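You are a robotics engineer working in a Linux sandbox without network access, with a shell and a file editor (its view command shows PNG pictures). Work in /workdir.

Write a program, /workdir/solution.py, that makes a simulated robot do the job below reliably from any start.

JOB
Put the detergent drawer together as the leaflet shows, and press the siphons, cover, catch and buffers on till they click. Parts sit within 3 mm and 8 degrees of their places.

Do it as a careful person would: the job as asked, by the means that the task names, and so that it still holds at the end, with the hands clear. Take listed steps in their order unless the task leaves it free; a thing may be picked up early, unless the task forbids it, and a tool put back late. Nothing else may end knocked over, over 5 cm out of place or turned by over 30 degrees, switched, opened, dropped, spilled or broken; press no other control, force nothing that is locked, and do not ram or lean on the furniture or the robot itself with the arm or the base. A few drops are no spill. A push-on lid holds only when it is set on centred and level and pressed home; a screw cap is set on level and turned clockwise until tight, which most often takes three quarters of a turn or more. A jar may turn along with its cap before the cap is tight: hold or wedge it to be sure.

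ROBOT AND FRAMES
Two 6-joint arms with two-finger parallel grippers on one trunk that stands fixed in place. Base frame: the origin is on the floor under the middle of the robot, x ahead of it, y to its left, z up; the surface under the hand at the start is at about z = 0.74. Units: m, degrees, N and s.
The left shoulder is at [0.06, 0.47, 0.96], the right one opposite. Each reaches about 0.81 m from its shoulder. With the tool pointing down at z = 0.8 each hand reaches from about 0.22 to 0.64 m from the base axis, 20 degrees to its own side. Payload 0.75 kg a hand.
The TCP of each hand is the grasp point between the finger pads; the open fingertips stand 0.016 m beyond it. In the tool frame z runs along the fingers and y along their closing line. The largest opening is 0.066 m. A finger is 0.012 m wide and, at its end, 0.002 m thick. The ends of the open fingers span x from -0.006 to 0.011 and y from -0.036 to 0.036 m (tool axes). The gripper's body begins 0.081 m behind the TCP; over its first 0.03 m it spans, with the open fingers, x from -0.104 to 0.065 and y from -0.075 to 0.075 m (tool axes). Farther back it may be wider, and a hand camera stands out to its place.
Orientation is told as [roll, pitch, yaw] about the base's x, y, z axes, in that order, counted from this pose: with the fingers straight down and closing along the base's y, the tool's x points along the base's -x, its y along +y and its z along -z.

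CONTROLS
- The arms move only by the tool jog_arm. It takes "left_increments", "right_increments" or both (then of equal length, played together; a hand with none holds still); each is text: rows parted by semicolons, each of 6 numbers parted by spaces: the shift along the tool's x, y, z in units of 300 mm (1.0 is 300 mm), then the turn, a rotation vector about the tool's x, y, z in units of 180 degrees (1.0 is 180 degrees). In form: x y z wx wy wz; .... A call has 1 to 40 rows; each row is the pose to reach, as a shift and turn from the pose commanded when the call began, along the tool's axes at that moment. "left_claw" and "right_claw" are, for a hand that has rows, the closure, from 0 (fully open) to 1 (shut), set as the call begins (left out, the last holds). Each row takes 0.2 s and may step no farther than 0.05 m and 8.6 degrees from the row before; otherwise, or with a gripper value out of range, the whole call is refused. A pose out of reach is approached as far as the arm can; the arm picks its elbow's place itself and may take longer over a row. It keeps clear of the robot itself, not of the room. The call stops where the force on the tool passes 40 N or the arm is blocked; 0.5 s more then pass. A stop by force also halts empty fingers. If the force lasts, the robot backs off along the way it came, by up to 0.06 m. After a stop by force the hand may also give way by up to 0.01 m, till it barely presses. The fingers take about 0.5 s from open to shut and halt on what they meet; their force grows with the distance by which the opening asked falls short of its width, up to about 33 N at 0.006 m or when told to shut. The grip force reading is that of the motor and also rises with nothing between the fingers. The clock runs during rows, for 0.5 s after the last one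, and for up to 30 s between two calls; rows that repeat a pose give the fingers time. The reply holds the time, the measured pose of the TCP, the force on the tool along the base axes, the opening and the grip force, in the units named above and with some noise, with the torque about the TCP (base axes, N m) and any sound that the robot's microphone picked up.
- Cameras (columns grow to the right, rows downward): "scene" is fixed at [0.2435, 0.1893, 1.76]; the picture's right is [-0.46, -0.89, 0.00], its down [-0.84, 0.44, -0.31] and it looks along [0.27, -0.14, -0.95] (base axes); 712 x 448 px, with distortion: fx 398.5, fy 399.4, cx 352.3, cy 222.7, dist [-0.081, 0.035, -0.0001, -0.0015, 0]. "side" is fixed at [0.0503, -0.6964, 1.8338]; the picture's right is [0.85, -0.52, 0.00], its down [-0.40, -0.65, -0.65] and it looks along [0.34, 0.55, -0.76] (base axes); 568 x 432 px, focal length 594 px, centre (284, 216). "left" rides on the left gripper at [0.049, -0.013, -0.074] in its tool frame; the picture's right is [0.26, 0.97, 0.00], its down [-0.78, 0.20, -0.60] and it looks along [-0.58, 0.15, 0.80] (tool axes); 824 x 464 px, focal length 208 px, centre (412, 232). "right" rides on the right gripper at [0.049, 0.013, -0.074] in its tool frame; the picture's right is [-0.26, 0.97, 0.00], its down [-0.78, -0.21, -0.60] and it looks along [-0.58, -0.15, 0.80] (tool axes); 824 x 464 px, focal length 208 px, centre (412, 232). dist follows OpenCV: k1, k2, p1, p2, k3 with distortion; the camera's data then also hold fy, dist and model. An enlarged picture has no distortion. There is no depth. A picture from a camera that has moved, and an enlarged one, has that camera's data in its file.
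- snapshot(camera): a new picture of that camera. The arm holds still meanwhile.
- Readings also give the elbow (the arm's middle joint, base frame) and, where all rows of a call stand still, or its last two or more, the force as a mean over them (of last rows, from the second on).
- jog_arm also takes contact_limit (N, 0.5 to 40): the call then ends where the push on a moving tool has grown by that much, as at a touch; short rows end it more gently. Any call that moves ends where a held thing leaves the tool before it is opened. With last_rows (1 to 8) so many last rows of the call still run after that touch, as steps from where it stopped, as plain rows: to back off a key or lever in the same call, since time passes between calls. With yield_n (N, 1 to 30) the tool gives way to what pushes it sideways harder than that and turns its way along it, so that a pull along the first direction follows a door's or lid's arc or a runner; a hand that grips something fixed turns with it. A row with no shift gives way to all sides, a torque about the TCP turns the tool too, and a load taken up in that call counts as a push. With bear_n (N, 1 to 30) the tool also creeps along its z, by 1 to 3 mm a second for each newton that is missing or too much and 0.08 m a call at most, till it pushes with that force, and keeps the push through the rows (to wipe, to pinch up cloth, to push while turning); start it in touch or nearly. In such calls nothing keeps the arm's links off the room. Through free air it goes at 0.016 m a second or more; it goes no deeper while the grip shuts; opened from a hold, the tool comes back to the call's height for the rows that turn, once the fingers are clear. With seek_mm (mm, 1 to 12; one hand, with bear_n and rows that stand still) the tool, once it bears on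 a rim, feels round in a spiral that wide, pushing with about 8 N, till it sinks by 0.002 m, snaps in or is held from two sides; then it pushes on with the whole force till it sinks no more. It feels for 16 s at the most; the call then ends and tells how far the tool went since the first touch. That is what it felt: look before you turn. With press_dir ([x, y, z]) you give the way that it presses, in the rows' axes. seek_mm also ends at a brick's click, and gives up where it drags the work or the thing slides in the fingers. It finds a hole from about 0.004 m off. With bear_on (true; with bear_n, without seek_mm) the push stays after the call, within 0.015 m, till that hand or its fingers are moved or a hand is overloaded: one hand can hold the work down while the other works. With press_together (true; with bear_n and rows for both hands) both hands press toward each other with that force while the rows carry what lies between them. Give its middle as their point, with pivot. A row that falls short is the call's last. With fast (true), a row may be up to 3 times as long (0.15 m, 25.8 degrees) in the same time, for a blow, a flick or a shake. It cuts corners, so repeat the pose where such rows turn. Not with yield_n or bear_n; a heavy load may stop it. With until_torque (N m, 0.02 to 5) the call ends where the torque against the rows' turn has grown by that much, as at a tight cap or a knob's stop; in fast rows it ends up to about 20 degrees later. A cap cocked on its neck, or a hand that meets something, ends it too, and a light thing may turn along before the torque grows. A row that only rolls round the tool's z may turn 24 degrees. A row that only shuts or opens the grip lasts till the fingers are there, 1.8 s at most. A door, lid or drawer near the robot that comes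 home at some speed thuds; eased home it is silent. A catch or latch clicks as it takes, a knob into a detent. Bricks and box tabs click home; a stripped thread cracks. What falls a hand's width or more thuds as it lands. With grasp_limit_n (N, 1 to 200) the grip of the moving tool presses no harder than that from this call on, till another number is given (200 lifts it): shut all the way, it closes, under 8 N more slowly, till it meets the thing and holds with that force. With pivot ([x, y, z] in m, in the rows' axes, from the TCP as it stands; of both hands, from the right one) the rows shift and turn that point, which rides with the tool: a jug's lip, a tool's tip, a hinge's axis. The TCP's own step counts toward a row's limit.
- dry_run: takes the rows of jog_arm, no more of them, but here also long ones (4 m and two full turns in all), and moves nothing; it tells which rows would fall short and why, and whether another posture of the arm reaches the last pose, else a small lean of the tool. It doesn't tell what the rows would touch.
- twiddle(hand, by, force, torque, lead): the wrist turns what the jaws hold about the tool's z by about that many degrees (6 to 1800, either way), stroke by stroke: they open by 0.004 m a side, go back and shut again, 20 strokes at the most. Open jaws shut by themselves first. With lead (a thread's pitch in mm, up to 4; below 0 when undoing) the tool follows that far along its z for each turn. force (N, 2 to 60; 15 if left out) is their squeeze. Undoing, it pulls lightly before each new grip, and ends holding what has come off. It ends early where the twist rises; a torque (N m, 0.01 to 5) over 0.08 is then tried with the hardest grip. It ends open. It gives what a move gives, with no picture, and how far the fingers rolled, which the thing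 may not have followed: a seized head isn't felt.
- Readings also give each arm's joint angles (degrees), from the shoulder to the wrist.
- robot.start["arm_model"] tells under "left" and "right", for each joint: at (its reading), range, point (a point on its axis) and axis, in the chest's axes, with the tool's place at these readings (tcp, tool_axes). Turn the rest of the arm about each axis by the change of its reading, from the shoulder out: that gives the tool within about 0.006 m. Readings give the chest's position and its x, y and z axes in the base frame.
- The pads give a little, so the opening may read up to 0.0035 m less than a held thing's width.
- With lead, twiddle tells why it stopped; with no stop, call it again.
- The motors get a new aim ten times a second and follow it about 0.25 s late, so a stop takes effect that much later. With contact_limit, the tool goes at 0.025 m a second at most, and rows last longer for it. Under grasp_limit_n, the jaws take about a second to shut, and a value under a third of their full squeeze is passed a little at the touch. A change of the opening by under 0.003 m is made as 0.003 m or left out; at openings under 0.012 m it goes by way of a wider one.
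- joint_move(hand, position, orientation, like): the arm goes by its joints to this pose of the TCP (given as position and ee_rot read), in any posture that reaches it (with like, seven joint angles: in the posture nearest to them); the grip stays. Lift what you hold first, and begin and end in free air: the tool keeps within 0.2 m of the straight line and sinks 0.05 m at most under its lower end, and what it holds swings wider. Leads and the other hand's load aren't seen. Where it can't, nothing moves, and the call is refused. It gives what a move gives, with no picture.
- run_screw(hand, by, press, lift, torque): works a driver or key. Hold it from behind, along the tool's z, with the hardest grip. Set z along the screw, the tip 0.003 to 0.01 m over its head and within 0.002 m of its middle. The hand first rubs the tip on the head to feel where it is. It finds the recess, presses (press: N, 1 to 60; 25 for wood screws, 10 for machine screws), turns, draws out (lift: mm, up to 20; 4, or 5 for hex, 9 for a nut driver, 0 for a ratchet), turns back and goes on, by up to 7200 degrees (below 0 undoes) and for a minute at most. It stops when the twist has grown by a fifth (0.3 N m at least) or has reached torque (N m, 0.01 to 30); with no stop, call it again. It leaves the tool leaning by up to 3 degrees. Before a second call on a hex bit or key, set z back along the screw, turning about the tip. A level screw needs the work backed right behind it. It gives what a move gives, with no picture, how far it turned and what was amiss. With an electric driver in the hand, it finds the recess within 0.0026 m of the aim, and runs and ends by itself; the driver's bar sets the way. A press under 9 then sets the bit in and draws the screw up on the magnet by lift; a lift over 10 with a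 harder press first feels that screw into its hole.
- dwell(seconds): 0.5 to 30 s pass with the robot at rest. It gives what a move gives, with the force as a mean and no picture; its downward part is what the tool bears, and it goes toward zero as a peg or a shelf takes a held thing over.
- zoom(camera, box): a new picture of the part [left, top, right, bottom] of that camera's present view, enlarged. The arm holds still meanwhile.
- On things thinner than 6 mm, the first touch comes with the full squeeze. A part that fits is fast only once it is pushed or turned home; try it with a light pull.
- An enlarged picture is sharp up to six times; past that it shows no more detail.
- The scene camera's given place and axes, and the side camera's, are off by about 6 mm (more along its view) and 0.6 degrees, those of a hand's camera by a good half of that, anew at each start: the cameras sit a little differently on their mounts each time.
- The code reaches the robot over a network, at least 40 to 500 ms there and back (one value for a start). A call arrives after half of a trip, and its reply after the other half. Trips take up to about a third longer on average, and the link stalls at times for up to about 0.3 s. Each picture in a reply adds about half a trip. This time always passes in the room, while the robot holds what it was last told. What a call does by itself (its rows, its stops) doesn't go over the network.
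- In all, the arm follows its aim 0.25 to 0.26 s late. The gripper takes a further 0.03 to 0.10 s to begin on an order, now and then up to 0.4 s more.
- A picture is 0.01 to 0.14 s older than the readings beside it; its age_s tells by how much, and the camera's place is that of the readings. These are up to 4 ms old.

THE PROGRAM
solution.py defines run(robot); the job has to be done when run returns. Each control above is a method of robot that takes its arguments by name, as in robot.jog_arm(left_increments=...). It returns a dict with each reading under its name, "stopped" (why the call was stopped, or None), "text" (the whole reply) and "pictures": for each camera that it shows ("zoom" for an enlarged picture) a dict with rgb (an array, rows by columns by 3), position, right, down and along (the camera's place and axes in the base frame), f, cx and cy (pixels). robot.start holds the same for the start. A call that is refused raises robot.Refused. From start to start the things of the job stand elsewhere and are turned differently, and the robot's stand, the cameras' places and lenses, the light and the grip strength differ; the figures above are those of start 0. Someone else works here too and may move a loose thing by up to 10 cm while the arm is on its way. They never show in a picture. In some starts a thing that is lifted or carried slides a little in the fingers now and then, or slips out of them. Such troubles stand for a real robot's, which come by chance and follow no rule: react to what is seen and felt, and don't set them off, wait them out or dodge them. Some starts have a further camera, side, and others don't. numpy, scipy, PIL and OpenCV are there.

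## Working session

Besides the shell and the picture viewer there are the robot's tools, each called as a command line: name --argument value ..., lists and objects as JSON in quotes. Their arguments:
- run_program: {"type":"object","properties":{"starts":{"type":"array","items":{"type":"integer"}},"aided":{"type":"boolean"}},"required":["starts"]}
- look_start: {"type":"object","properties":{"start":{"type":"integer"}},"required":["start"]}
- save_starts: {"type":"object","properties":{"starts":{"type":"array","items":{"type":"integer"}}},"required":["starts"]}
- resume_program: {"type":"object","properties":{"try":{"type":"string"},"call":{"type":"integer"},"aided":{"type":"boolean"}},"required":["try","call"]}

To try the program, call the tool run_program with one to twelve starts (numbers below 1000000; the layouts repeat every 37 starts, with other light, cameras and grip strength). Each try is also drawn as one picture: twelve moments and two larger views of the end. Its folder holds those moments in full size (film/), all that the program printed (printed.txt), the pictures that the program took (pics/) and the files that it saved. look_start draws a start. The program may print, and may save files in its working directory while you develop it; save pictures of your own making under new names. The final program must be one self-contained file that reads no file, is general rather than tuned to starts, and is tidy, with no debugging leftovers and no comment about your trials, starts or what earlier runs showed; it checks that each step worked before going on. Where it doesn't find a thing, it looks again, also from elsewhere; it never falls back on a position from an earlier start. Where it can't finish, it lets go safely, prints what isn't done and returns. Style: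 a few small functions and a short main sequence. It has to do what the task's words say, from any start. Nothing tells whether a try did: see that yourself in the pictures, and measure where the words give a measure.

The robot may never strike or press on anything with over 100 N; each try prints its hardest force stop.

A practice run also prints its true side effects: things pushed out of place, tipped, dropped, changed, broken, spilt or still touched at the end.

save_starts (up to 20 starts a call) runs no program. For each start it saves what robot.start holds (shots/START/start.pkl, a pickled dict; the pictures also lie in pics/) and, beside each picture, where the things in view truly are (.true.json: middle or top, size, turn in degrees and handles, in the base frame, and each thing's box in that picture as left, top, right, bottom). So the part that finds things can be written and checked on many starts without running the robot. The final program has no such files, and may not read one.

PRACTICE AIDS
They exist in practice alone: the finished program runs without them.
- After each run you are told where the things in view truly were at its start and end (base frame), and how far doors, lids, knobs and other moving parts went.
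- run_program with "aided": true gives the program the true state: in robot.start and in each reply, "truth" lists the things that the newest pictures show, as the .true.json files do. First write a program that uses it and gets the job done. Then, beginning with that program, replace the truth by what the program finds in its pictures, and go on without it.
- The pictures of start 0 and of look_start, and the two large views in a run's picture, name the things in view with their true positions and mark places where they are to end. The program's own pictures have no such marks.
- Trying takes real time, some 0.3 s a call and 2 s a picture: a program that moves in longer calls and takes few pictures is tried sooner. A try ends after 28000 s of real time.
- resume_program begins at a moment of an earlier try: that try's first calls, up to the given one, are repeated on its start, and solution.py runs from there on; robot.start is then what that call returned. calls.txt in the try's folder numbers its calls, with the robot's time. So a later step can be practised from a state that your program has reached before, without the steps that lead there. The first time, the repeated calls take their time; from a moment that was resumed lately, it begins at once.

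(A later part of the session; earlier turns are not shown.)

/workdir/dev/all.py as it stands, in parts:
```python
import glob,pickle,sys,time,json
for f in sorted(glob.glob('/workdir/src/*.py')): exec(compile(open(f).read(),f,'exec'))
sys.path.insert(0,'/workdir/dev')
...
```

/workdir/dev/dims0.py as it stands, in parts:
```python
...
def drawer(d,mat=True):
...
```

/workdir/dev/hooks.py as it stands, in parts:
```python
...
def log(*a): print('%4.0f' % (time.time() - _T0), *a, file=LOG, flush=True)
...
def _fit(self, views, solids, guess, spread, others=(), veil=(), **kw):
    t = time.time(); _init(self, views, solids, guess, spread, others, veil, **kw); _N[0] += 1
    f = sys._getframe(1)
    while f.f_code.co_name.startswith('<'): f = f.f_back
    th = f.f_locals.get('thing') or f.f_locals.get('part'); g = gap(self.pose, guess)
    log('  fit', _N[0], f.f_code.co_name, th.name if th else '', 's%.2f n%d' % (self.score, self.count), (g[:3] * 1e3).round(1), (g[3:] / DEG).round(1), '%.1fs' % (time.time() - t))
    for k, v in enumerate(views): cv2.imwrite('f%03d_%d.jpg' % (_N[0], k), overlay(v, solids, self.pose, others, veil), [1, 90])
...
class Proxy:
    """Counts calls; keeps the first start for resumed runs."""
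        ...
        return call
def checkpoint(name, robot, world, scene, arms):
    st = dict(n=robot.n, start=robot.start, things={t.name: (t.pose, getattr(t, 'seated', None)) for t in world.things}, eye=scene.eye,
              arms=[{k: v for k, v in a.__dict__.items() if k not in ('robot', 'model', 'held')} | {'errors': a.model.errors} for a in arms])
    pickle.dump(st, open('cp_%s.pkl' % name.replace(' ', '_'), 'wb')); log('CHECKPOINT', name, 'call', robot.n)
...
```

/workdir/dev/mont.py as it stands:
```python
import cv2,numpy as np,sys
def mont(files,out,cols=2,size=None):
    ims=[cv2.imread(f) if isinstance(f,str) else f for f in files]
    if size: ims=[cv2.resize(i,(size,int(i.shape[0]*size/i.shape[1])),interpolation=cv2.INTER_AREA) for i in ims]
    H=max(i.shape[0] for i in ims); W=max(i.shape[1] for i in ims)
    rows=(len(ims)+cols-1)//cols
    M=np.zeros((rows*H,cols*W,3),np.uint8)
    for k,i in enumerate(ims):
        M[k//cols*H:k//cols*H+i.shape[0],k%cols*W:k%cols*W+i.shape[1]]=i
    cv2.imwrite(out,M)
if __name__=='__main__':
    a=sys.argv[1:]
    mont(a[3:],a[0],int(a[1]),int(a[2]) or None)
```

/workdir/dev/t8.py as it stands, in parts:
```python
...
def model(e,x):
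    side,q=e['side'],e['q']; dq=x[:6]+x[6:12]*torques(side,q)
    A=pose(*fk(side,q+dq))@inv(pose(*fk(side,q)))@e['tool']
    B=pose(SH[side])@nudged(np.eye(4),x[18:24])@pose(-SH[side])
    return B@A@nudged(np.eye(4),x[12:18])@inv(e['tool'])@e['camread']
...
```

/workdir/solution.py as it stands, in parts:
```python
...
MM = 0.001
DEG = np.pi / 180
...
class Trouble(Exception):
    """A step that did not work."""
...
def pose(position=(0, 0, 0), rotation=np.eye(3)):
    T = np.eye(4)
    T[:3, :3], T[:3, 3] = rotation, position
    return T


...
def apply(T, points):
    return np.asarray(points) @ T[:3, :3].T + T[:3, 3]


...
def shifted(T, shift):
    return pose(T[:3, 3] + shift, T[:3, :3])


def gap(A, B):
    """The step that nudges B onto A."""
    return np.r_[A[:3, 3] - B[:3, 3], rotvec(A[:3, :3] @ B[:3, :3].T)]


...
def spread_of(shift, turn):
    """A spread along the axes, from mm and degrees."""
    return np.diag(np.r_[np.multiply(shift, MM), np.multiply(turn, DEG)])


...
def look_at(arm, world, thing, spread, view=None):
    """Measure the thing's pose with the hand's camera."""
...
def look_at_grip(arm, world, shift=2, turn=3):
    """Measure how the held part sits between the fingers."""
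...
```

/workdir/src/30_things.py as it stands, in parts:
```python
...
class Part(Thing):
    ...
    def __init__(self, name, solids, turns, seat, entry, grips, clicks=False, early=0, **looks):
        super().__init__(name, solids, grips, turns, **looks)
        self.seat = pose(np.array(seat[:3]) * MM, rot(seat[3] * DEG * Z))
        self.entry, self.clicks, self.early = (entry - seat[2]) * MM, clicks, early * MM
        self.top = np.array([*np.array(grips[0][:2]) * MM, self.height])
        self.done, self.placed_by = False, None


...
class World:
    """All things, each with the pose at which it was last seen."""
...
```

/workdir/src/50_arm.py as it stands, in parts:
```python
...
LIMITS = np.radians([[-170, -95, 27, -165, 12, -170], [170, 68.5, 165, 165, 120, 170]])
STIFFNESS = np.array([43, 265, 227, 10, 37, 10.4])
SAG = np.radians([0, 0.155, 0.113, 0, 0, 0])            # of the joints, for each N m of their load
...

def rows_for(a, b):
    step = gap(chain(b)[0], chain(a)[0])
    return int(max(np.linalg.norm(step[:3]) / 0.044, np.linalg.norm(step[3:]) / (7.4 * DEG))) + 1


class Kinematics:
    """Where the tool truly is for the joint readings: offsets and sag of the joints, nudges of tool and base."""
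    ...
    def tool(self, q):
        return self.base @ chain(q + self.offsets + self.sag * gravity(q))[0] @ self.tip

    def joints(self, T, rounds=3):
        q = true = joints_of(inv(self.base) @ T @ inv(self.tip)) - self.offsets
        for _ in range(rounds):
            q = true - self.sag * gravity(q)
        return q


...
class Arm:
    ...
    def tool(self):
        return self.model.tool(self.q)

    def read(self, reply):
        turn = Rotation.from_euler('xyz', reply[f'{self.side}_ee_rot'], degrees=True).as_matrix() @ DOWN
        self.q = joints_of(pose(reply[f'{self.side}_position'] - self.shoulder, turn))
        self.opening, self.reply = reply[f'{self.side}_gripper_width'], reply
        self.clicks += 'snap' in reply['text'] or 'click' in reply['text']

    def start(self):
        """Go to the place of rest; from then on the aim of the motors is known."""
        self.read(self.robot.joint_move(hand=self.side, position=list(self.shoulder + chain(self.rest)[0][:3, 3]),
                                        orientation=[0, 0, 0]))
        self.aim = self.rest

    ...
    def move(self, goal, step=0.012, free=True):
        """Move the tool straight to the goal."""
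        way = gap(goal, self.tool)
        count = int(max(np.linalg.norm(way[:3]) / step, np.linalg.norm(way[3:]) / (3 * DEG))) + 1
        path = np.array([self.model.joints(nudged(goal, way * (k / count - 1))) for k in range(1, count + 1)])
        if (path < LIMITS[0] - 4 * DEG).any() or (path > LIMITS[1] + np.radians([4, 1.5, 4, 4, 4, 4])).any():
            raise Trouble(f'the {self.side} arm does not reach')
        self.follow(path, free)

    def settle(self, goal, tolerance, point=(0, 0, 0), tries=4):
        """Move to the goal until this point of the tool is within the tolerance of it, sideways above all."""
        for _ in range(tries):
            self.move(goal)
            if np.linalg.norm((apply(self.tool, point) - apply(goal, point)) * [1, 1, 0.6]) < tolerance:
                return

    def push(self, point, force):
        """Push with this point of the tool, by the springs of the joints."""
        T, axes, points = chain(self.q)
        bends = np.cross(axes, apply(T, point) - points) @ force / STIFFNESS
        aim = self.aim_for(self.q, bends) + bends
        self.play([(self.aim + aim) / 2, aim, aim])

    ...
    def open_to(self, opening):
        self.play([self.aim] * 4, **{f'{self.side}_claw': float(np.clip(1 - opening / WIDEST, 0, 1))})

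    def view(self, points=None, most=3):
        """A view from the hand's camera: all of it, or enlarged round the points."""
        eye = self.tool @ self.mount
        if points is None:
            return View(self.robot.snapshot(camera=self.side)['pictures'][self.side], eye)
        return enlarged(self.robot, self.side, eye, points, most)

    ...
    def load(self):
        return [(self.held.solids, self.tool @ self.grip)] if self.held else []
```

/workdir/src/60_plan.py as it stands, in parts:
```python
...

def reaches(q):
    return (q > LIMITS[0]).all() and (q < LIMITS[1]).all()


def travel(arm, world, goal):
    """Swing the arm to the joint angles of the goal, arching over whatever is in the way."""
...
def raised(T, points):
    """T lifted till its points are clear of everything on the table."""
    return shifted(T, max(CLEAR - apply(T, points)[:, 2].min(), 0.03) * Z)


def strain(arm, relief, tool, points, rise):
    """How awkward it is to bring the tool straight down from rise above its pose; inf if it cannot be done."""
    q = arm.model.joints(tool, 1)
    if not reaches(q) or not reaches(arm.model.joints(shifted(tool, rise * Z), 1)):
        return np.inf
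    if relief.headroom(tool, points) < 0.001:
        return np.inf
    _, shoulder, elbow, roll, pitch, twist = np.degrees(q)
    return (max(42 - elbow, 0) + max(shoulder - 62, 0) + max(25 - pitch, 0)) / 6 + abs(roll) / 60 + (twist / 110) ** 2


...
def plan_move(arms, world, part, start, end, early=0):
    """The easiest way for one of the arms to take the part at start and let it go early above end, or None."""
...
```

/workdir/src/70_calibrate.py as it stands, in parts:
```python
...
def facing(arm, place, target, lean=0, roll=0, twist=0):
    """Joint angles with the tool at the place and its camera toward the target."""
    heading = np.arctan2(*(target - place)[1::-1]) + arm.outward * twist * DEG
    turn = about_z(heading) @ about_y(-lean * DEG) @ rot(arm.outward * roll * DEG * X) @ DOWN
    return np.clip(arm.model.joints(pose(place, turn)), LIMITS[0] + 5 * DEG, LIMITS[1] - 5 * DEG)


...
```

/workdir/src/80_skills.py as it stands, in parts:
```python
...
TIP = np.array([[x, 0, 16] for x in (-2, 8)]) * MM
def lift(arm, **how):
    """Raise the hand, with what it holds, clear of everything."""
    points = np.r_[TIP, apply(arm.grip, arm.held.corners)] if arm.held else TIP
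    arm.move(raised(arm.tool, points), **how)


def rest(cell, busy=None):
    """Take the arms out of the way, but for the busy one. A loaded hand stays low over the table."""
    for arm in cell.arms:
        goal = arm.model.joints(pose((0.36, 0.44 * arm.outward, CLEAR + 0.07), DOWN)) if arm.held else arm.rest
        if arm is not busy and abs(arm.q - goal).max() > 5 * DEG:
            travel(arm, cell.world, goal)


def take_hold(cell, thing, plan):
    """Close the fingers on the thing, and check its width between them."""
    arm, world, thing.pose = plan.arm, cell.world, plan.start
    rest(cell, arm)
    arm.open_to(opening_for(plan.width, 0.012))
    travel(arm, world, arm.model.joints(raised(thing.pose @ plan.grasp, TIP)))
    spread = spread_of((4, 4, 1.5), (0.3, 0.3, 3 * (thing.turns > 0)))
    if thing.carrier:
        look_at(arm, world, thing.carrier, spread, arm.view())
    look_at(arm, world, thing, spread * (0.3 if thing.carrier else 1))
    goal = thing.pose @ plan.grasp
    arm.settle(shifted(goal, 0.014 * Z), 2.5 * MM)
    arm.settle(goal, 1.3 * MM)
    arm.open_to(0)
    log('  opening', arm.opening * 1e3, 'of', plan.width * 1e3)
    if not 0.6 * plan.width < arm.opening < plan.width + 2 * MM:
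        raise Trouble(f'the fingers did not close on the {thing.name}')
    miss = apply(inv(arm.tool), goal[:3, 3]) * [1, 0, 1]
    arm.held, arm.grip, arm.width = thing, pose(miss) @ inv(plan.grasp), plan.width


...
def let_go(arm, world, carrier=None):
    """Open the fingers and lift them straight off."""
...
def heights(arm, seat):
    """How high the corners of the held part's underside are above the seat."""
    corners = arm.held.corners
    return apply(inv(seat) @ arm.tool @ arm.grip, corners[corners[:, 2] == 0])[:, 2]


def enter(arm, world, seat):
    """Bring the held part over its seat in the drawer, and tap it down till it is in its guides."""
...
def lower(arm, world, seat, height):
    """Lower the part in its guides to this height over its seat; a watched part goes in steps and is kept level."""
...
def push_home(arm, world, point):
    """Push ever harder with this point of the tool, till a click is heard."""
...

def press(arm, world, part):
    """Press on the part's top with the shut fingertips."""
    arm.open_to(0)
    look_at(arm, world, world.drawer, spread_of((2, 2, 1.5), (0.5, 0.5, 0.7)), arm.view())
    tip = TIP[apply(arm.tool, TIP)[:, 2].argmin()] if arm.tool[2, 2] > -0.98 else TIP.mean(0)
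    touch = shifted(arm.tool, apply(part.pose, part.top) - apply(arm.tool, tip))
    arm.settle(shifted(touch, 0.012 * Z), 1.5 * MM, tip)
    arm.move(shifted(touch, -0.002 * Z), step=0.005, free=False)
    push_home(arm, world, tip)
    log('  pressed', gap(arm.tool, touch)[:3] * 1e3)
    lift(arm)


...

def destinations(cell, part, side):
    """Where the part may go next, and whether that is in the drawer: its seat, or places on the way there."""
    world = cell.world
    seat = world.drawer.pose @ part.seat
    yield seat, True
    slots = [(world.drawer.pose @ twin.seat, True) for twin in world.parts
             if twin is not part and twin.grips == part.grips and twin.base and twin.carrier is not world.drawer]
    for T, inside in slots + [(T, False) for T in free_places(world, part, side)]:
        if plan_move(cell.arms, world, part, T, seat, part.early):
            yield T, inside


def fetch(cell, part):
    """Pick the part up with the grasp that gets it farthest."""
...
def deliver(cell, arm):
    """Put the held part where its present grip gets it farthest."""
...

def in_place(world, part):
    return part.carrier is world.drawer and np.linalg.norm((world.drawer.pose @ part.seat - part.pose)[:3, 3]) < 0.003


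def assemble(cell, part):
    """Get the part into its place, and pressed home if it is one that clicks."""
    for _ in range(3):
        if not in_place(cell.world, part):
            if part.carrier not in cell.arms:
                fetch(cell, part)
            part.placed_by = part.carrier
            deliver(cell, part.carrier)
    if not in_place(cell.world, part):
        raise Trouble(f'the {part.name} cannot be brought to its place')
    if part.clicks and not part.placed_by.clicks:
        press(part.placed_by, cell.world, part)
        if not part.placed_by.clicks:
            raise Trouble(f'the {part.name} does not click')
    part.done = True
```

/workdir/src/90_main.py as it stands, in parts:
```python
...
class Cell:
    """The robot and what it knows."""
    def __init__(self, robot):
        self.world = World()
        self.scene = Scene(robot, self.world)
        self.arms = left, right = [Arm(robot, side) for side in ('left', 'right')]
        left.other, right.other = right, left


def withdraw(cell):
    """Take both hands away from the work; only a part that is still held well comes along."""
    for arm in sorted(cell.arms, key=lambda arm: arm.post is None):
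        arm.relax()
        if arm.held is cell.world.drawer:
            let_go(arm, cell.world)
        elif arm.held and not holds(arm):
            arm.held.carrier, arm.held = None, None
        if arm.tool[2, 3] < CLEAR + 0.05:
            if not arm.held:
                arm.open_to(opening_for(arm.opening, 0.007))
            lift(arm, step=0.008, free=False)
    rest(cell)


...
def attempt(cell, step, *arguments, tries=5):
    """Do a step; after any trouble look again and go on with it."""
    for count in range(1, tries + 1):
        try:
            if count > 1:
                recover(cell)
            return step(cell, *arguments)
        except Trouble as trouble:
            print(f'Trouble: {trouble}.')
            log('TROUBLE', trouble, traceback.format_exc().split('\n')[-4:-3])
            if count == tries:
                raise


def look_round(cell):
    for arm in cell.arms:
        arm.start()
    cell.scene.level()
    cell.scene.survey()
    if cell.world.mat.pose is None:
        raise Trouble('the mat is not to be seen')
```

```bash
cd /workdir && python3 - <<'E'
def sub(p, a, b):
    p='/workdir/'+p; s=open(p).read(); assert s.count(a)==1, (p,a); open(p,'w').write(s.replace(a,b))
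sub('src/30_things.py', "self.done, self.placed_by = False, None", "self.done = False")
sub('src/50_arm.py', "'snap' in reply['text'] or 'click' in reply['text']", "'snap' in reply['text']")
sub('src/60_plan.py', '''def reaches(q):
    return (q > LIMITS[0]).all() and (q < LIMITS[1]).all()


''', '')
sub('src/50_arm.py', '''def rows_for(a, b):''', '''def reaches(q, slack=0):
    """Whether the joints are within their limits, widened by a share of the slack that those leave."""
    return (q > LIMITS[0] - slack * SLACK).all() and (q < LIMITS[1] + slack * SLACK).all()


def rows_for(a, b):''')
sub('src/50_arm.py', "STIFFNESS =", "SLACK = np.radians([4, 1.5, 4, 4, 4, 4])\nSTIFFNESS =")
sub('src/50_arm.py', "if (path < LIMITS[0] - 4 * DEG).any() or (path > LIMITS[1] + np.radians([4, 1.5, 4, 4, 4, 4])).any():", "if not reaches(path, 1):")
sub('src/60_plan.py', "    if not reaches(q) or not reaches(arm.model.joints(shifted(tool, rise * Z), 1)):", "    if not reaches(np.array([q, arm.model.joints(shifted(tool, rise * Z), 1)]), 0.7 * bool(arm.held)):")
sub('src/80_skills.py', '''    spread = spread_of((4, 4, 1.5), (0.3, 0.3, 3 * (thing.turns > 0)))
    if thing.carrier:
        look_at(arm, world, thing.carrier, spread, arm.view())
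    look_at(arm, world, thing, spread * (0.3 if thing.carrier else 1))
''', '''    look_at(arm, world, thing.carrier or thing, spread_of((4, 4, 1.5), (0.3, 0.3, 3 * (thing.turns > 0))))
''')
s=open('/workdir/src/80_skills.py').read()
a=s.index('def press('); b=s.index('def destinations')
s=s[:a]+'''def press(cell, part):
    """Press on the part's top with the shut fingertips, till it clicks."""
    world, above = cell.world, shifted(part.pose, part.early * Z)
    plan = plan_move(cell.arms, world, part, above, above)
    if plan is None:
        raise Trouble(f'the {part.name} cannot be reached')
    arm, plan.arm.clicks = plan.arm, 0
    rest(cell, arm)
    travel(arm, world, arm.model.joints(raised(plan.start @ plan.grasp, TIP)))
    arm.open_to(0)
    look_at(arm, world, world.drawer, spread_of((3, 3, 2), (0.6, 0.6, 1)), arm.view())
    tip = TIP[apply(arm.tool, TIP)[:, 2].argmin()] if arm.tool[2, 2] > -0.98 else TIP.mean(0)
    touch = shifted(arm.tool, apply(part.pose, part.top) - apply(arm.tool, tip))
    arm.settle(shifted(touch, 0.012 * Z), 1.5 * MM, tip)
    try:
        arm.move(shifted(touch, -0.002 * Z), step=0.005, free=False)
        push_home(arm, world, tip)
    finally:
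        part.done = arm.clicks > 0
    log('  pressed', gap(arm.tool, touch)[:3] * 1e3)
    lift(arm)
    if not part.done:
        raise Trouble(f'the {part.name} does not click')


def install(arm, world, seat):
    """Put the held part into the drawer at this seat."""
    part, drawer, arm.clicks = arm.held, world.drawer, 0
    try:
        enter(arm, world, seat)
        lower(arm, world, drawer.pose @ seat, part.early or -0.002)
        if part.clicks and not part.early:
            push_home(arm, world, arm.grip[:3, 3])
        elif not part.early:
            arm.push(arm.grip[:3, 3], -4 * drawer.pose[:3, 2])
        look_at_grip(arm, world, 1, 2)
        h = heights(arm, world.drawer.pose @ seat); log('  final', part.name, h.min() * 1e3, h.max() * 1e3)
        if heights(arm, drawer.pose @ seat).max() > part.early + 0.005:
            raise Trouble(f'the {part.name} does not go down')
    except Trouble:
        if not arm.clicks:
            raise
    part.done = np.allclose(seat[:3, 3], part.seat[:3, 3]) and (arm.clicks > 0 or not part.clicks)
    try:
        let_go(arm, world, drawer)
    finally:
        part.pose = drawer.pose @ seat


'''+s[b:]
a=s.index('def in_place')
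s=s[:a]+'''def assemble(cell, part):
    """Get the part into its place, by way of another place if need be, and press it home if it is one that clicks."""
    for _ in range(4):
        if part.done:
            return
        if part.carrier in cell.arms:
            deliver(cell, part.carrier)
        elif part.carrier is cell.world.drawer and part.clicks:
            press(cell, part)
        else:
            fetch(cell, part)
            deliver(cell, part.carrier)
    if not part.done:
        raise Trouble(f'the {part.name} cannot be brought to its place')
'''
open('/workdir/src/80_skills.py','w').write(s)
sub('src/90_main.py', "for arm in sorted(cell.arms, key=lambda arm: arm.post is None):", "for arm in cell.arms:")
sub('src/90_main.py', "except Trouble as trouble:", "except (Trouble, cell.robot.Refused) as trouble:")
sub('src/90_main.py', "        self.world = World()\n", "        self.robot, self.world = robot, World()\n")
s=open('/workdir/dev/hooks.py').read()
s=s[:s.index('def checkpoint')]+'''def checkpoint(name, cell, **extra):
    nm = lambda c: getattr(c, 'name', None)
    st = dict(n=cell.robot.n, start=cell.robot.start, things={t.name: (t.pose, getattr(t, 'done', None), nm(t.carrier)) for t in cell.world.things}, eye=cell.scene.eye, extra=extra,
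              arms=[{k: v for k, v in a.__dict__.items() if k not in ('robot', 'model', 'held', 'other')} | {'errors': a.model.errors} for a in cell.arms])
    pickle.dump(st, open('cp_%s.pkl' % name.replace(' ', '_'), 'wb')); log('CHECKPOINT', name, 'call', cell.robot.n)
def restore(path, real):
    st = pickle.load(open(path, 'rb')); robot = Proxy(real, st['start']); robot.n = st['n']; cell = Cell(robot); cell.scene.eye = st['eye']
    by = {t.name: t for t in cell.world.things}
    for t in cell.world.things: t.pose, t.done, c = st['things'][t.name]; t.carrier = by.get(c)
    for a, d in zip(cell.arms, st['arms']): e = d.pop('errors'); a.__dict__.update(d); a.model = Kinematics(a.shoulder, e)
    return cell, st['extra']
'''
s=s.replace("th = f.f_locals.get('thing') or f.f_locals.get('part')","th = f.f_locals.get('thing') or f.f_locals.get('part')").replace("while f.f_code.co_name.startswith('<'): f = f.f_back","while f.f_code.co_name.startswith(('<', '_')): f = f.f_back")
open('/workdir/dev/hooks.py','w').write(s)
E
cat > dev/m3.py <<'E'
RESUME = None
STOP = 'green gate'
def run(real):
    try:
        if RESUME: cell, extra = restore(RESUME, real); home = extra['home']
        else:
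            cell = Cell(Proxy(real)); look_round(cell); home = cell.world.drawer.pose
            miss = [t.name for t in cell.world.things if t.pose is None]
            if miss: print('missing', miss)
            for a in cell.arms: attempt(cell, calibrate, a)
            checkpoint('cal', cell, home=home)
        world = cell.world
        if world.drawer.pose[0, 3] > home[0, 3] - 0.05 and not world.parts[-2].done:
            attempt(cell, slide_drawer, shifted(home, -0.14 * home[:3, 1])); checkpoint('drag', cell, home=home)
        for part in world.parts:
            if part.name == STOP: break
            if not part.done:
                if part.name == 'front': attempt(cell, slide_drawer, home)
                attempt(cell, assemble, part); checkpoint(part.name, cell, home=home)
        rest(cell)
    except Exception as t:
        print('FAILED', repr(t)); log(traceback.format_exc())
    print('real %.0f' % (time.time() - _T0), 'done', sum(p.done for p in cell.world.parts))
E
dev/build.sh dev/m3.py; python3 -m pyflakes solution.py 2>/dev/null | head; cat > dev/chk.py <<'E'
exec(open('/workdir/dev/all.py').read())
st=pickle.load(open('/workdir/shots/4/start.pkl','rb'))
class R: start=st
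cell=Cell(R())
for arm in cell.arms:
  for t in ((0.41,0.018,0.747),(0.41,-0.082,0.747),(0.55,0.146,0.747),(0.55,0.046,0.747)):
    t=np.array(t); p=t+[-0.19,0.27*arm.outward,0.2]; q=facing(arm,p,t,lean=15); print(arm.side,t,np.degrees(q),arm.model.tool(q)[:3,3]-p)
E
python3 dev/chk.py
```

```text
1555 solution.py
left [0.41 0.02 0.75] [-46.99 -27.67 139.91  -2.55  52.92   9.15] [ 0. -0.  0.]
left [ 0.41 -0.08  0.75] [-61.46 -11.11 125.95   2.22  50.27  -7.79] [ 0. -0.  0.]
left [0.55 0.15 0.75] [ -2.48 -11.53 126.38 -14.2   56.69  59.33] [0. 0. 0.]
left [0.55 0.05 0.75] [-22.45  -7.48 122.19 -10.01  52.97  37.59] [0. 0. 0.]
right [0.41 0.02 0.75] [ 53.43 -21.73 135.5    0.48  51.23  -1.68] [0. 0. 0.]
right [ 0.41 -0.08  0.75] [ 30.15 -37.15 145.67   7.33  58.01 -27.86] [0. 0. 0.]
right [0.55 0.15 0.75] [48.33 12.64 96.81  2.05 55.66 -7.47] [-0.  0.  0.]
right [0.55 0.05 0.75] [ 37.     0.72 112.74   5.75  52.37 -20.81] [0. 0. 0.]
```

run_program --starts '[3,1]'

```text
start 3: the program ran to its end; ended at 268 s after 161 calls; force stops 0; side effects: none; picture: runs/029_start3/film.png
truly, at the start (base frame, m): long divider middle [0.541, 0.298, 0.768], turned -8.0 degrees; long divider middle [0.535, 0.251, 0.768], turned -8.0 degrees; liquid gate middle [0.641, -0.191, 0.776], turned -94.0 degrees; prewash baffle middle [0.689, -0.195, 0.776], turned -94.0 degrees; powder sieve middle [0.641, -0.336, 0.771], turned -112.0 degrees; drawer front middle [0.612, 0.414, 0.77], turned -81.0 degrees; blue siphon middle [0.556, -0.182, 0.76], turned -110.0 degrees; pink siphon middle [0.593, -0.233, 0.76], turned -76.0 degrees; softener cover middle [0.557, -0.312, 0.749], turned -84.0 degrees; rubber buffer middle [0.462, -0.192, 0.748], turned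 -105.0 degrees; rubber buffer middle [0.458, -0.273, 0.748], turned -128.0 degrees; release catch middle [0.484, -0.319, 0.749], turned -68.0 degrees; detergent drawer middle [0.55, 0.018, 0.773], turned -90.0 degrees; divider holder middle [0.538, 0.277, 0.748], turned -98.0 degrees
truly, at the end (base frame, m): long divider middle [0.393, 0.022, 0.768], turned -88.0 degrees; long divider middle [0.438, 0.023, 0.77], turned 92.0 degrees; liquid gate middle [0.641, -0.191, 0.776], turned -94.0 degrees; prewash baffle middle [0.689, -0.195, 0.776], turned -94.0 degrees; powder sieve middle [0.641, -0.336, 0.771], turned -112.0 degrees; drawer front middle [0.612, 0.414, 0.77], turned -81.0 degrees; blue siphon middle [0.556, -0.182, 0.76], turned -110.0 degrees; pink siphon middle [0.593, -0.233, 0.76], turned -76.0 degrees; softener cover middle [0.557, -0.312, 0.749], turned -84.0 degrees; rubber buffer middle [0.462, -0.192, 0.748], turned -105.0 degrees; rubber buffer middle [0.458, -0.273, 0.748], turned -128.0 degrees; release catch middle [0.484, -0.319, 0.749], turned -68.0 degrees
real 306 done 2

start 1: the program ran to its end; ended at 400 s after 233 calls; force stops 0; side effects: none; picture: runs/029_start1/film.png
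truly, at the start (base frame, m): long divider middle [0.529, 0.188, 0.768], turned 3.0 degrees; long divider middle [0.532, 0.14, 0.768], turned 3.0 degrees; liquid gate middle [0.675, -0.268, 0.776], turned -110.0 degrees; prewash baffle middle [0.72, -0.285, 0.776], turned -110.0 degrees; powder sieve middle [0.75, -0.383, 0.771], turned -96.0 degrees; drawer front middle [0.652, 0.301, 0.77], turned -97.0 degrees; blue siphon middle [0.526, -0.273, 0.76], turned -96.0 degrees; pink siphon middle [0.532, -0.314, 0.76], turned -59.0 degrees; softener cover middle [0.571, -0.405, 0.749], turned -76.0 degrees; rubber buffer middle [0.399, -0.246, 0.748], turned -63.0 degrees; rubber buffer middle [0.389, -0.316, 0.748], turned -121.0 degrees; release catch middle [0.478, -0.402, 0.749], turned -88.0 degrees; detergent drawer middle [0.55, -0.082, 0.773], turned -90.0 degrees; divider holder middle [0.531, 0.166, 0.748], turned -87.0 degrees; gate holder middle [0.697, -0.276, 0.748], turned -110.0 degrees
truly, at the end (base frame, m): long divider middle [0.389, -0.085, 0.768], turned -91.0 degrees; long divider middle [0.433, -0.087, 0.769], turned 89.0 degrees; liquid gate middle [0.675, -0.268, 0.776], turned -110.0 degrees; prewash baffle middle [0.72, -0.285, 0.776], turned -110.0 degrees; powder sieve middle [0.75, -0.383, 0.771], turned -96.0 degrees; drawer front middle [0.652, 0.301, 0.77], turned -97.0 degrees; blue siphon middle [0.526, -0.273, 0.76], turned -96.0 degrees; pink siphon middle [0.532, -0.314, 0.76], turned -59.0 degrees; softener cover middle [0.571, -0.405, 0.749], turned -76.0 degrees; rubber buffer middle [0.423, -0.355, 0.748], turned -84.0 degrees; rubber buffer middle [0.389, -0.316, 0.748], turned -121.0 degrees; release catch middle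 [0.478, -0.402, 0.749], turned -88.0 degrees
real 468 done 2
```

```bash
cd /workdir && cat > dev/ev.sh <<'E'
#!/bin/bash
# ev.sh RUN [pattern]: the events of a run
grep -E "${2:-PLAN|tap|ends|final|TROUBLE|STOPPED|TEXT|opening|pressed|Error}" /workdir/runs/$1/log.txt | sed -E 's/([0-9]\.[0-9])[0-9]+/\1/g; s/  */ /g; s/\[ /[/g' | cut -c1-${3:-150}
E
chmod +x dev/ev.sh; dev/ev.sh 029_start3 "PLAN|tap|ends|final|TROUBLE|STOPPED|TEXT|opening|lowered|fit.*(look|locate)"  | sed -n '/opening/,$p' | head -90; dev/ev.sh 029_start1
```

```text
 127 opening 2.5 of 2.6
 146 PLAN far divider left cost 1.7 lean 0 [2.5 0. 46. ] 0.0 True
 151 fit 56 look_at divider holder s0.5 n72 [0.6 0.8 1.3] [0.2 -0. -0. ] 0.1s
 151 fit 57 look_at divider holder s0.5 n73 [0. -0. 0.1] [0. -0. -0.] 0.1s
 154 opening 2.9 of 4.0
 160 fit 58 look_at_grip far divider s0.7 n137 [-0.3 0. 2.4] [0.3 0.5 0.2] 0.1s
 160 fit 59 look_at_grip far divider s0.7 n138 [0. -0.1 3.3] [0.4 0. 0.2] 0.1s
 169 fit 60 look_at drawer s0.7 n197 [0.4 1.2 0.4] [0. -0.6 -0. ] 0.2s
 169 fit 61 look_at drawer s0.7 n197 [0.1 -0. 0.1] [0. -0.1 -0. ] 0.1s
 178 fit 62 locate s0.7 n587 [-0.3 -1.8 -1.7] [-0.3 0.5 0.1] 0.5s
 178 fit 63 locate s0.7 n558 [-0. -0. 0.] [-0. 0. 0.] 0.4s
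 178 fit 64 look_at_grip far divider s0.6 n159 [0. -0.6 -0.7] [0.7 0.1 -0.2] 0.2s
 178 fit 65 look_at_grip far divider s0.6 n160 [0. -0.6 -0.7] [0.7 0.1 -0.2] 0.2s
 181 fit 66 look_at drawer s0.7 n204 [-0.3 0.1 0.1] [0.1 -0.2 0. ] 0.2s
 182 fit 67 look_at drawer s0.7 n206 [0. -0. 0.] [0. -0. 0.] 0.1s
 184 fit 68 locate s0.7 n524 [0.9 0.4 1.1] [-0.1 0.1 -0. ] 0.4s
 184 fit 69 locate s0.7 n514 [-0. -0. -0.] [-0. 0. 0.] 0.3s
 184 fit 70 look_at_grip far divider s0.6 n153 [0. 0.5 0.1] [-0.1 -0. 0. ] 0.1s
 184 fit 71 look_at_grip far divider s0.6 n152 [0. 0.5 0.1] [-0.1 -0. 0. ] 0.2s
 189 tap far divider [-0.4 -1.0 -6.9 -0.1 0.3 -0.0]
 191 fit 72 locate s0.7 n486 [1.5 0.2 1.2] [0.1 -0.1 -0.4] 0.5s
 191 fit 73 locate s0.7 n496 [-0. 0. -0.] [-0. -0. 0.] 0.3s
 191 fit 74 look_at_grip far divider s0.6 n148 [-0.4 0. -0.6] [-0.9 0.3 -0.1] 0.1s
 192 fit 75 look_at_grip far divider s0.6 n148 [-0.4 0.1 -0.6] [-0.9 0.3 -0.1] 0.1s
 192 ends -9.8 -5.1
 196 fit 76 locate s0.7 n539 [0.3 0.2 0.4] [0. -0. -0.] 0.6s
 196 fit 77 locate s0.7 n538 [-0. -0. -0.] [-0. 0. -0.] 0.3s
 196 fit 78 look_at_grip far divider s0.6 n131 [0.1 -0.2 0.2] [0.1 -0.2 0.1] 0.1s
 197 fit 79 look_at_grip far divider s0.6 n132 [0.1 -0.2 0.2] [0.1 -0.1 0.1] 0.2s
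 197 lowered 26.6 26.0 26.4
 202 fit 80 locate s0.7 n532 [0.8 -1. 0.4] [0. -0. 0.1] 0.4s
 202 fit 81 locate s0.7 n519 [-0. -0. 0.] [-0. 0. -0.] 0.3s
 202 fit 82 look_at_grip far divider s0.7 n132 [-0.1 1.6 -0.5] [-0. 0. 0.] 0.1s
 202 fit 83 look_at_grip far divider s0.6 n128 [0. -1.8 -0.5] [-0.1 0. -0. ] 0.1s
 202 lowered 17.1 16.9 18.7
 207 fit 84 locate s0.7 n523 [-0.1 -0.1 0.3] [-0. -0. 0.1] 0.5s
 207 fit 85 locate s0.7 n519 [-0. 0. -0.] [0. 0. -0.] 0.3s
 207 fit 86 look_at_grip far divider s0.6 n108 [0.3 -0.2 0.3] [0.1 -0.2 -0.2] 0.1s
 207 fit 87 look_at_grip far divider s0.6 n107 [0.3 -0.2 0.4] [0.2 -0.2 -0.1] 0.2s
 207 lowered 7.5 6.4 6.9
 212 fit 88 locate s0.7 n507 [0.3 -0.2 0.3] [0.1 -0. 0.1] 0.5s
 212 fit 89 locate s0.7 n497 [-0. 0. -0.] [0. 0. 0.] 0.3s
 212 fit 90 look_at_grip far divider s0.7 n112 [0.1 -0.1 -0.1] [-0.2 -0.1 -0. ] 0.1s
 212 fit 91 look_at_grip far divider s0.7 n116 [0.2 -3.3 -0.1] [-0.2 -0.1 -0.1] 0.1s
 213 lowered -2.0 -0.6 -0.3
 216 fit 92 locate s0.7 n491 [0.1 -0.1 0.3] [-0. 0. -0.] 0.4s
 217 fit 93 locate s0.7 n493 [-0. -0. 0.] [0. 0. 0.] 0.3s
 217 fit 94 look_at_grip far divider s0.7 n113 [0. -0.2 -0.1] [0.1 -0.1 0. ] 0.1s
 217 fit 95 look_at_grip far divider s0.7 n113 [0. 0.9 -0.1] [0.1 -0.1 -0. ] 0.1s
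 217 final far divider -0.7 -0.4
 223 PLAN near divider left cost 0.2 lean 0 [2.5 0. 46. ] 0.0 True
 230 fit 96 look_at divider holder s0.5 n92 [0.3 -0.1 0. ] [-0.2 0.2 -0. ] 0.1s
 230 fit 97 look_at divider holder s0.5 n80 [-0.1 -0. -0.2] [0. -0. 0.1] 0.1s
 233 opening 2.9 of 4.0
 238 fit 98 look_at_grip near divider s0.7 n135 [-0. -0. 2.2] [0.2 0.1 0.2] 0.1s
 238 fit 99 look_at_grip near divider s0.7 n135 [0.2 -0.2 3.2] [0.3 -0.3 0.2] 0.1s
 243 fit 100 look_at drawer s0.7 n218 [-0.2 -2.8 -0.5] [0.1 0.3 0.1] 0.2s
 243 fit 101 look_at drawer s0.7 n220 [-0. -0. 0.] [0. 0.1 -0. ] 0.2s
 250 fit 102 locate s0.7 n547 [1. -1.1 -1.5] [-0.6 0.3 -0.1] 0.5s
 251 fit 103 locate s0.7 n549 [-0. 0. -0.] [-0. 0. 0.] 0.3s
 251 fit 104 look_at_grip near divider s0.6 n173 [1.2 1.2 -0.8] [-0.4 -1.2 0. ] 0.2s
 251 fit 105 look_at_grip near divider s0.6 n173 [1.2 1.2 -0.8] [-0.4 -1.3 0. ] 0.2s
 254 fit 106 look_at drawer s0.7 n233 [-0.2 -0.3 0. ] [-0. 0.1 0. ] 0.1s
 254 fit 107 look_at drawer s0.7 n232 [-0. -0. 0.] [-0. 0. -0.] 0.1s
 256 fit 108 locate s0.7 n576 [0.5 0.8 0.9] [0.1 -0.2 -0. ] 0.5s
 257 fit 109 locate s0.7 n582 [0. 0. -0.] [-0. -0. 0.] 0.3s
 257 fit 110 look_at_grip near divider s0.5 n159 [0.2 0.7 -0.1] [-0. -0.2 0. ] 0.2s
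 257 fit 111 look_at_grip near divider s0.5 n160 [0.2 0.7 -0.1] [-0. -0.2 0. ] 0.2s
 261 tap near divider [-1.8 0.6 -8.0 -0.1 0.1 0.1]
 263 fit 112 locate s0.7 n562 [0.1 0.3 0.7] [0.1 -0. 0.2] 0.6s
 263 fit 113 locate s0.7 n563 [0. 0. -0.] [0. -0. 0.] 0.3s
 263 fit 114 look_at_grip near divider s0.5 n153 [-0.2 -0.6 -0.6] [-0.1 0.3 -0.1] 0.1s
 263 fit 115 look_at_grip near divider s0.5 n153 [-0.2 -0.7 -0.6] [-0.1 0.3 -0.1] 0.2s
 263 ends -8.8 -8.4
 268 fit 116 locate s0.7 n552 [0.2 0.2 0.5] [0. -0. -0.] 0.5s
 269 fit 117 locate s0.7 n550 [0. -0. -0.] [-0. -0. 0.] 0.3s
 269 fit 118 look_at_grip near divider s0.5 n143 [-0.2 -0.5 1. ] [0. 0. -0.] 0.1s
 269 fit 119 look_at_grip near divider s0.5 n143 [-0.2 -0.6 1. ] [0. 0.1 -0.1] 0.2s
 269 lowered 25.9 26.5 26.6
 274 fit 120 locate s0.7 n541 [0.2 0.1 0.4] [0. -0. -0.] 0.5s
 274 fit 121 locate s0.7 n543 [-0. -0. 0.] [0. 0. 0.] 0.3s
 274 fit 122 look_at_grip near divider s0.5 n129 [-0.3 0. 0.1] [0. 0.4 -0.1] 0.1s
 275 fit 123 look_at_grip near divider s0.5 n129 [-0.3 0. 0.1] [0. 0.4 -0.1] 0.2s
 275 lowered 16.6 17.0 17.3
 279 fit 124 locate s0.7 n533 [-1.4 0.1 -0.7] [-0. 0.2 0.1] 0.5s
 279 fit 125 locate s0.7 n535 [-0. -0. -0.] [0. 0. 0.] 0.3s
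 280 fit 126 look_at_grip near divider s0.5 n115 [-0.4 -0.6 0.2] [0. 0.4 -0.1] 0.1s
 280 fit 127 look_at_grip near divider s0.5 n115 [-0.4 -0.6 0.2] [0. 0.5 -0.1] 0.1s
 280 lowered 7.3 5.0 5.4
 285 fit 128 locate s0.7 n541 [0.3 0.2 0.2] [0. 0. -0.] 1.0s
 128 opening 14.7 of 18.0
 159 opening 2.6 of 2.6
 201 PLAN far divider left cost 2.3 lean -8 [-38.6 0. 46.2] 0.0 True
 213 opening 2.9 of 4.0
 255 tap far divider [-0.4 0.5 -7.1 0.2 0.0 0.0]
 258 ends -7.7 -7.3
 284 final far divider -0.7 0.3
 289 PLAN far divider right cost 1.7 lean 0 [-2.5 0. 46. ] 0.0 True
 303 opening 2.9 of 4.0
 334 tap far divider [-0.9 0.2 -8.0 0.2 0.0 0.0]
 337 ends -9.8 -6.0
 364 final far divider 1.6 1.9
 371 PLAN near divider left cost 2.3 lean -8 [-38.6 0. 46.2] 0.0 True
 382 opening 2.9 of 4.0
 414 tap near divider [-2.2 0.1 -11.5 -0.4 0.3 0.1]
 417 ends -13.7 -6.4
 452 final near divider -1.6 -1.1
```

```bash
cd /workdir && python3 dev/mont.py /tmp/a.png 3 520 runs/029_start3/f056_0.jpg runs/029_start3/f058_0.jpg runs/029_start3/f070_0.jpg runs/029_start3/f070_1.jpg runs/029_start3/f074_1.jpg runs/029_start3/f094_1.jpg runs/029_start3/f110_1.jpg runs/029_start3/f114_1.jpg runs/029_start3/f108_0.jpg
```

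```text
(no output)
```

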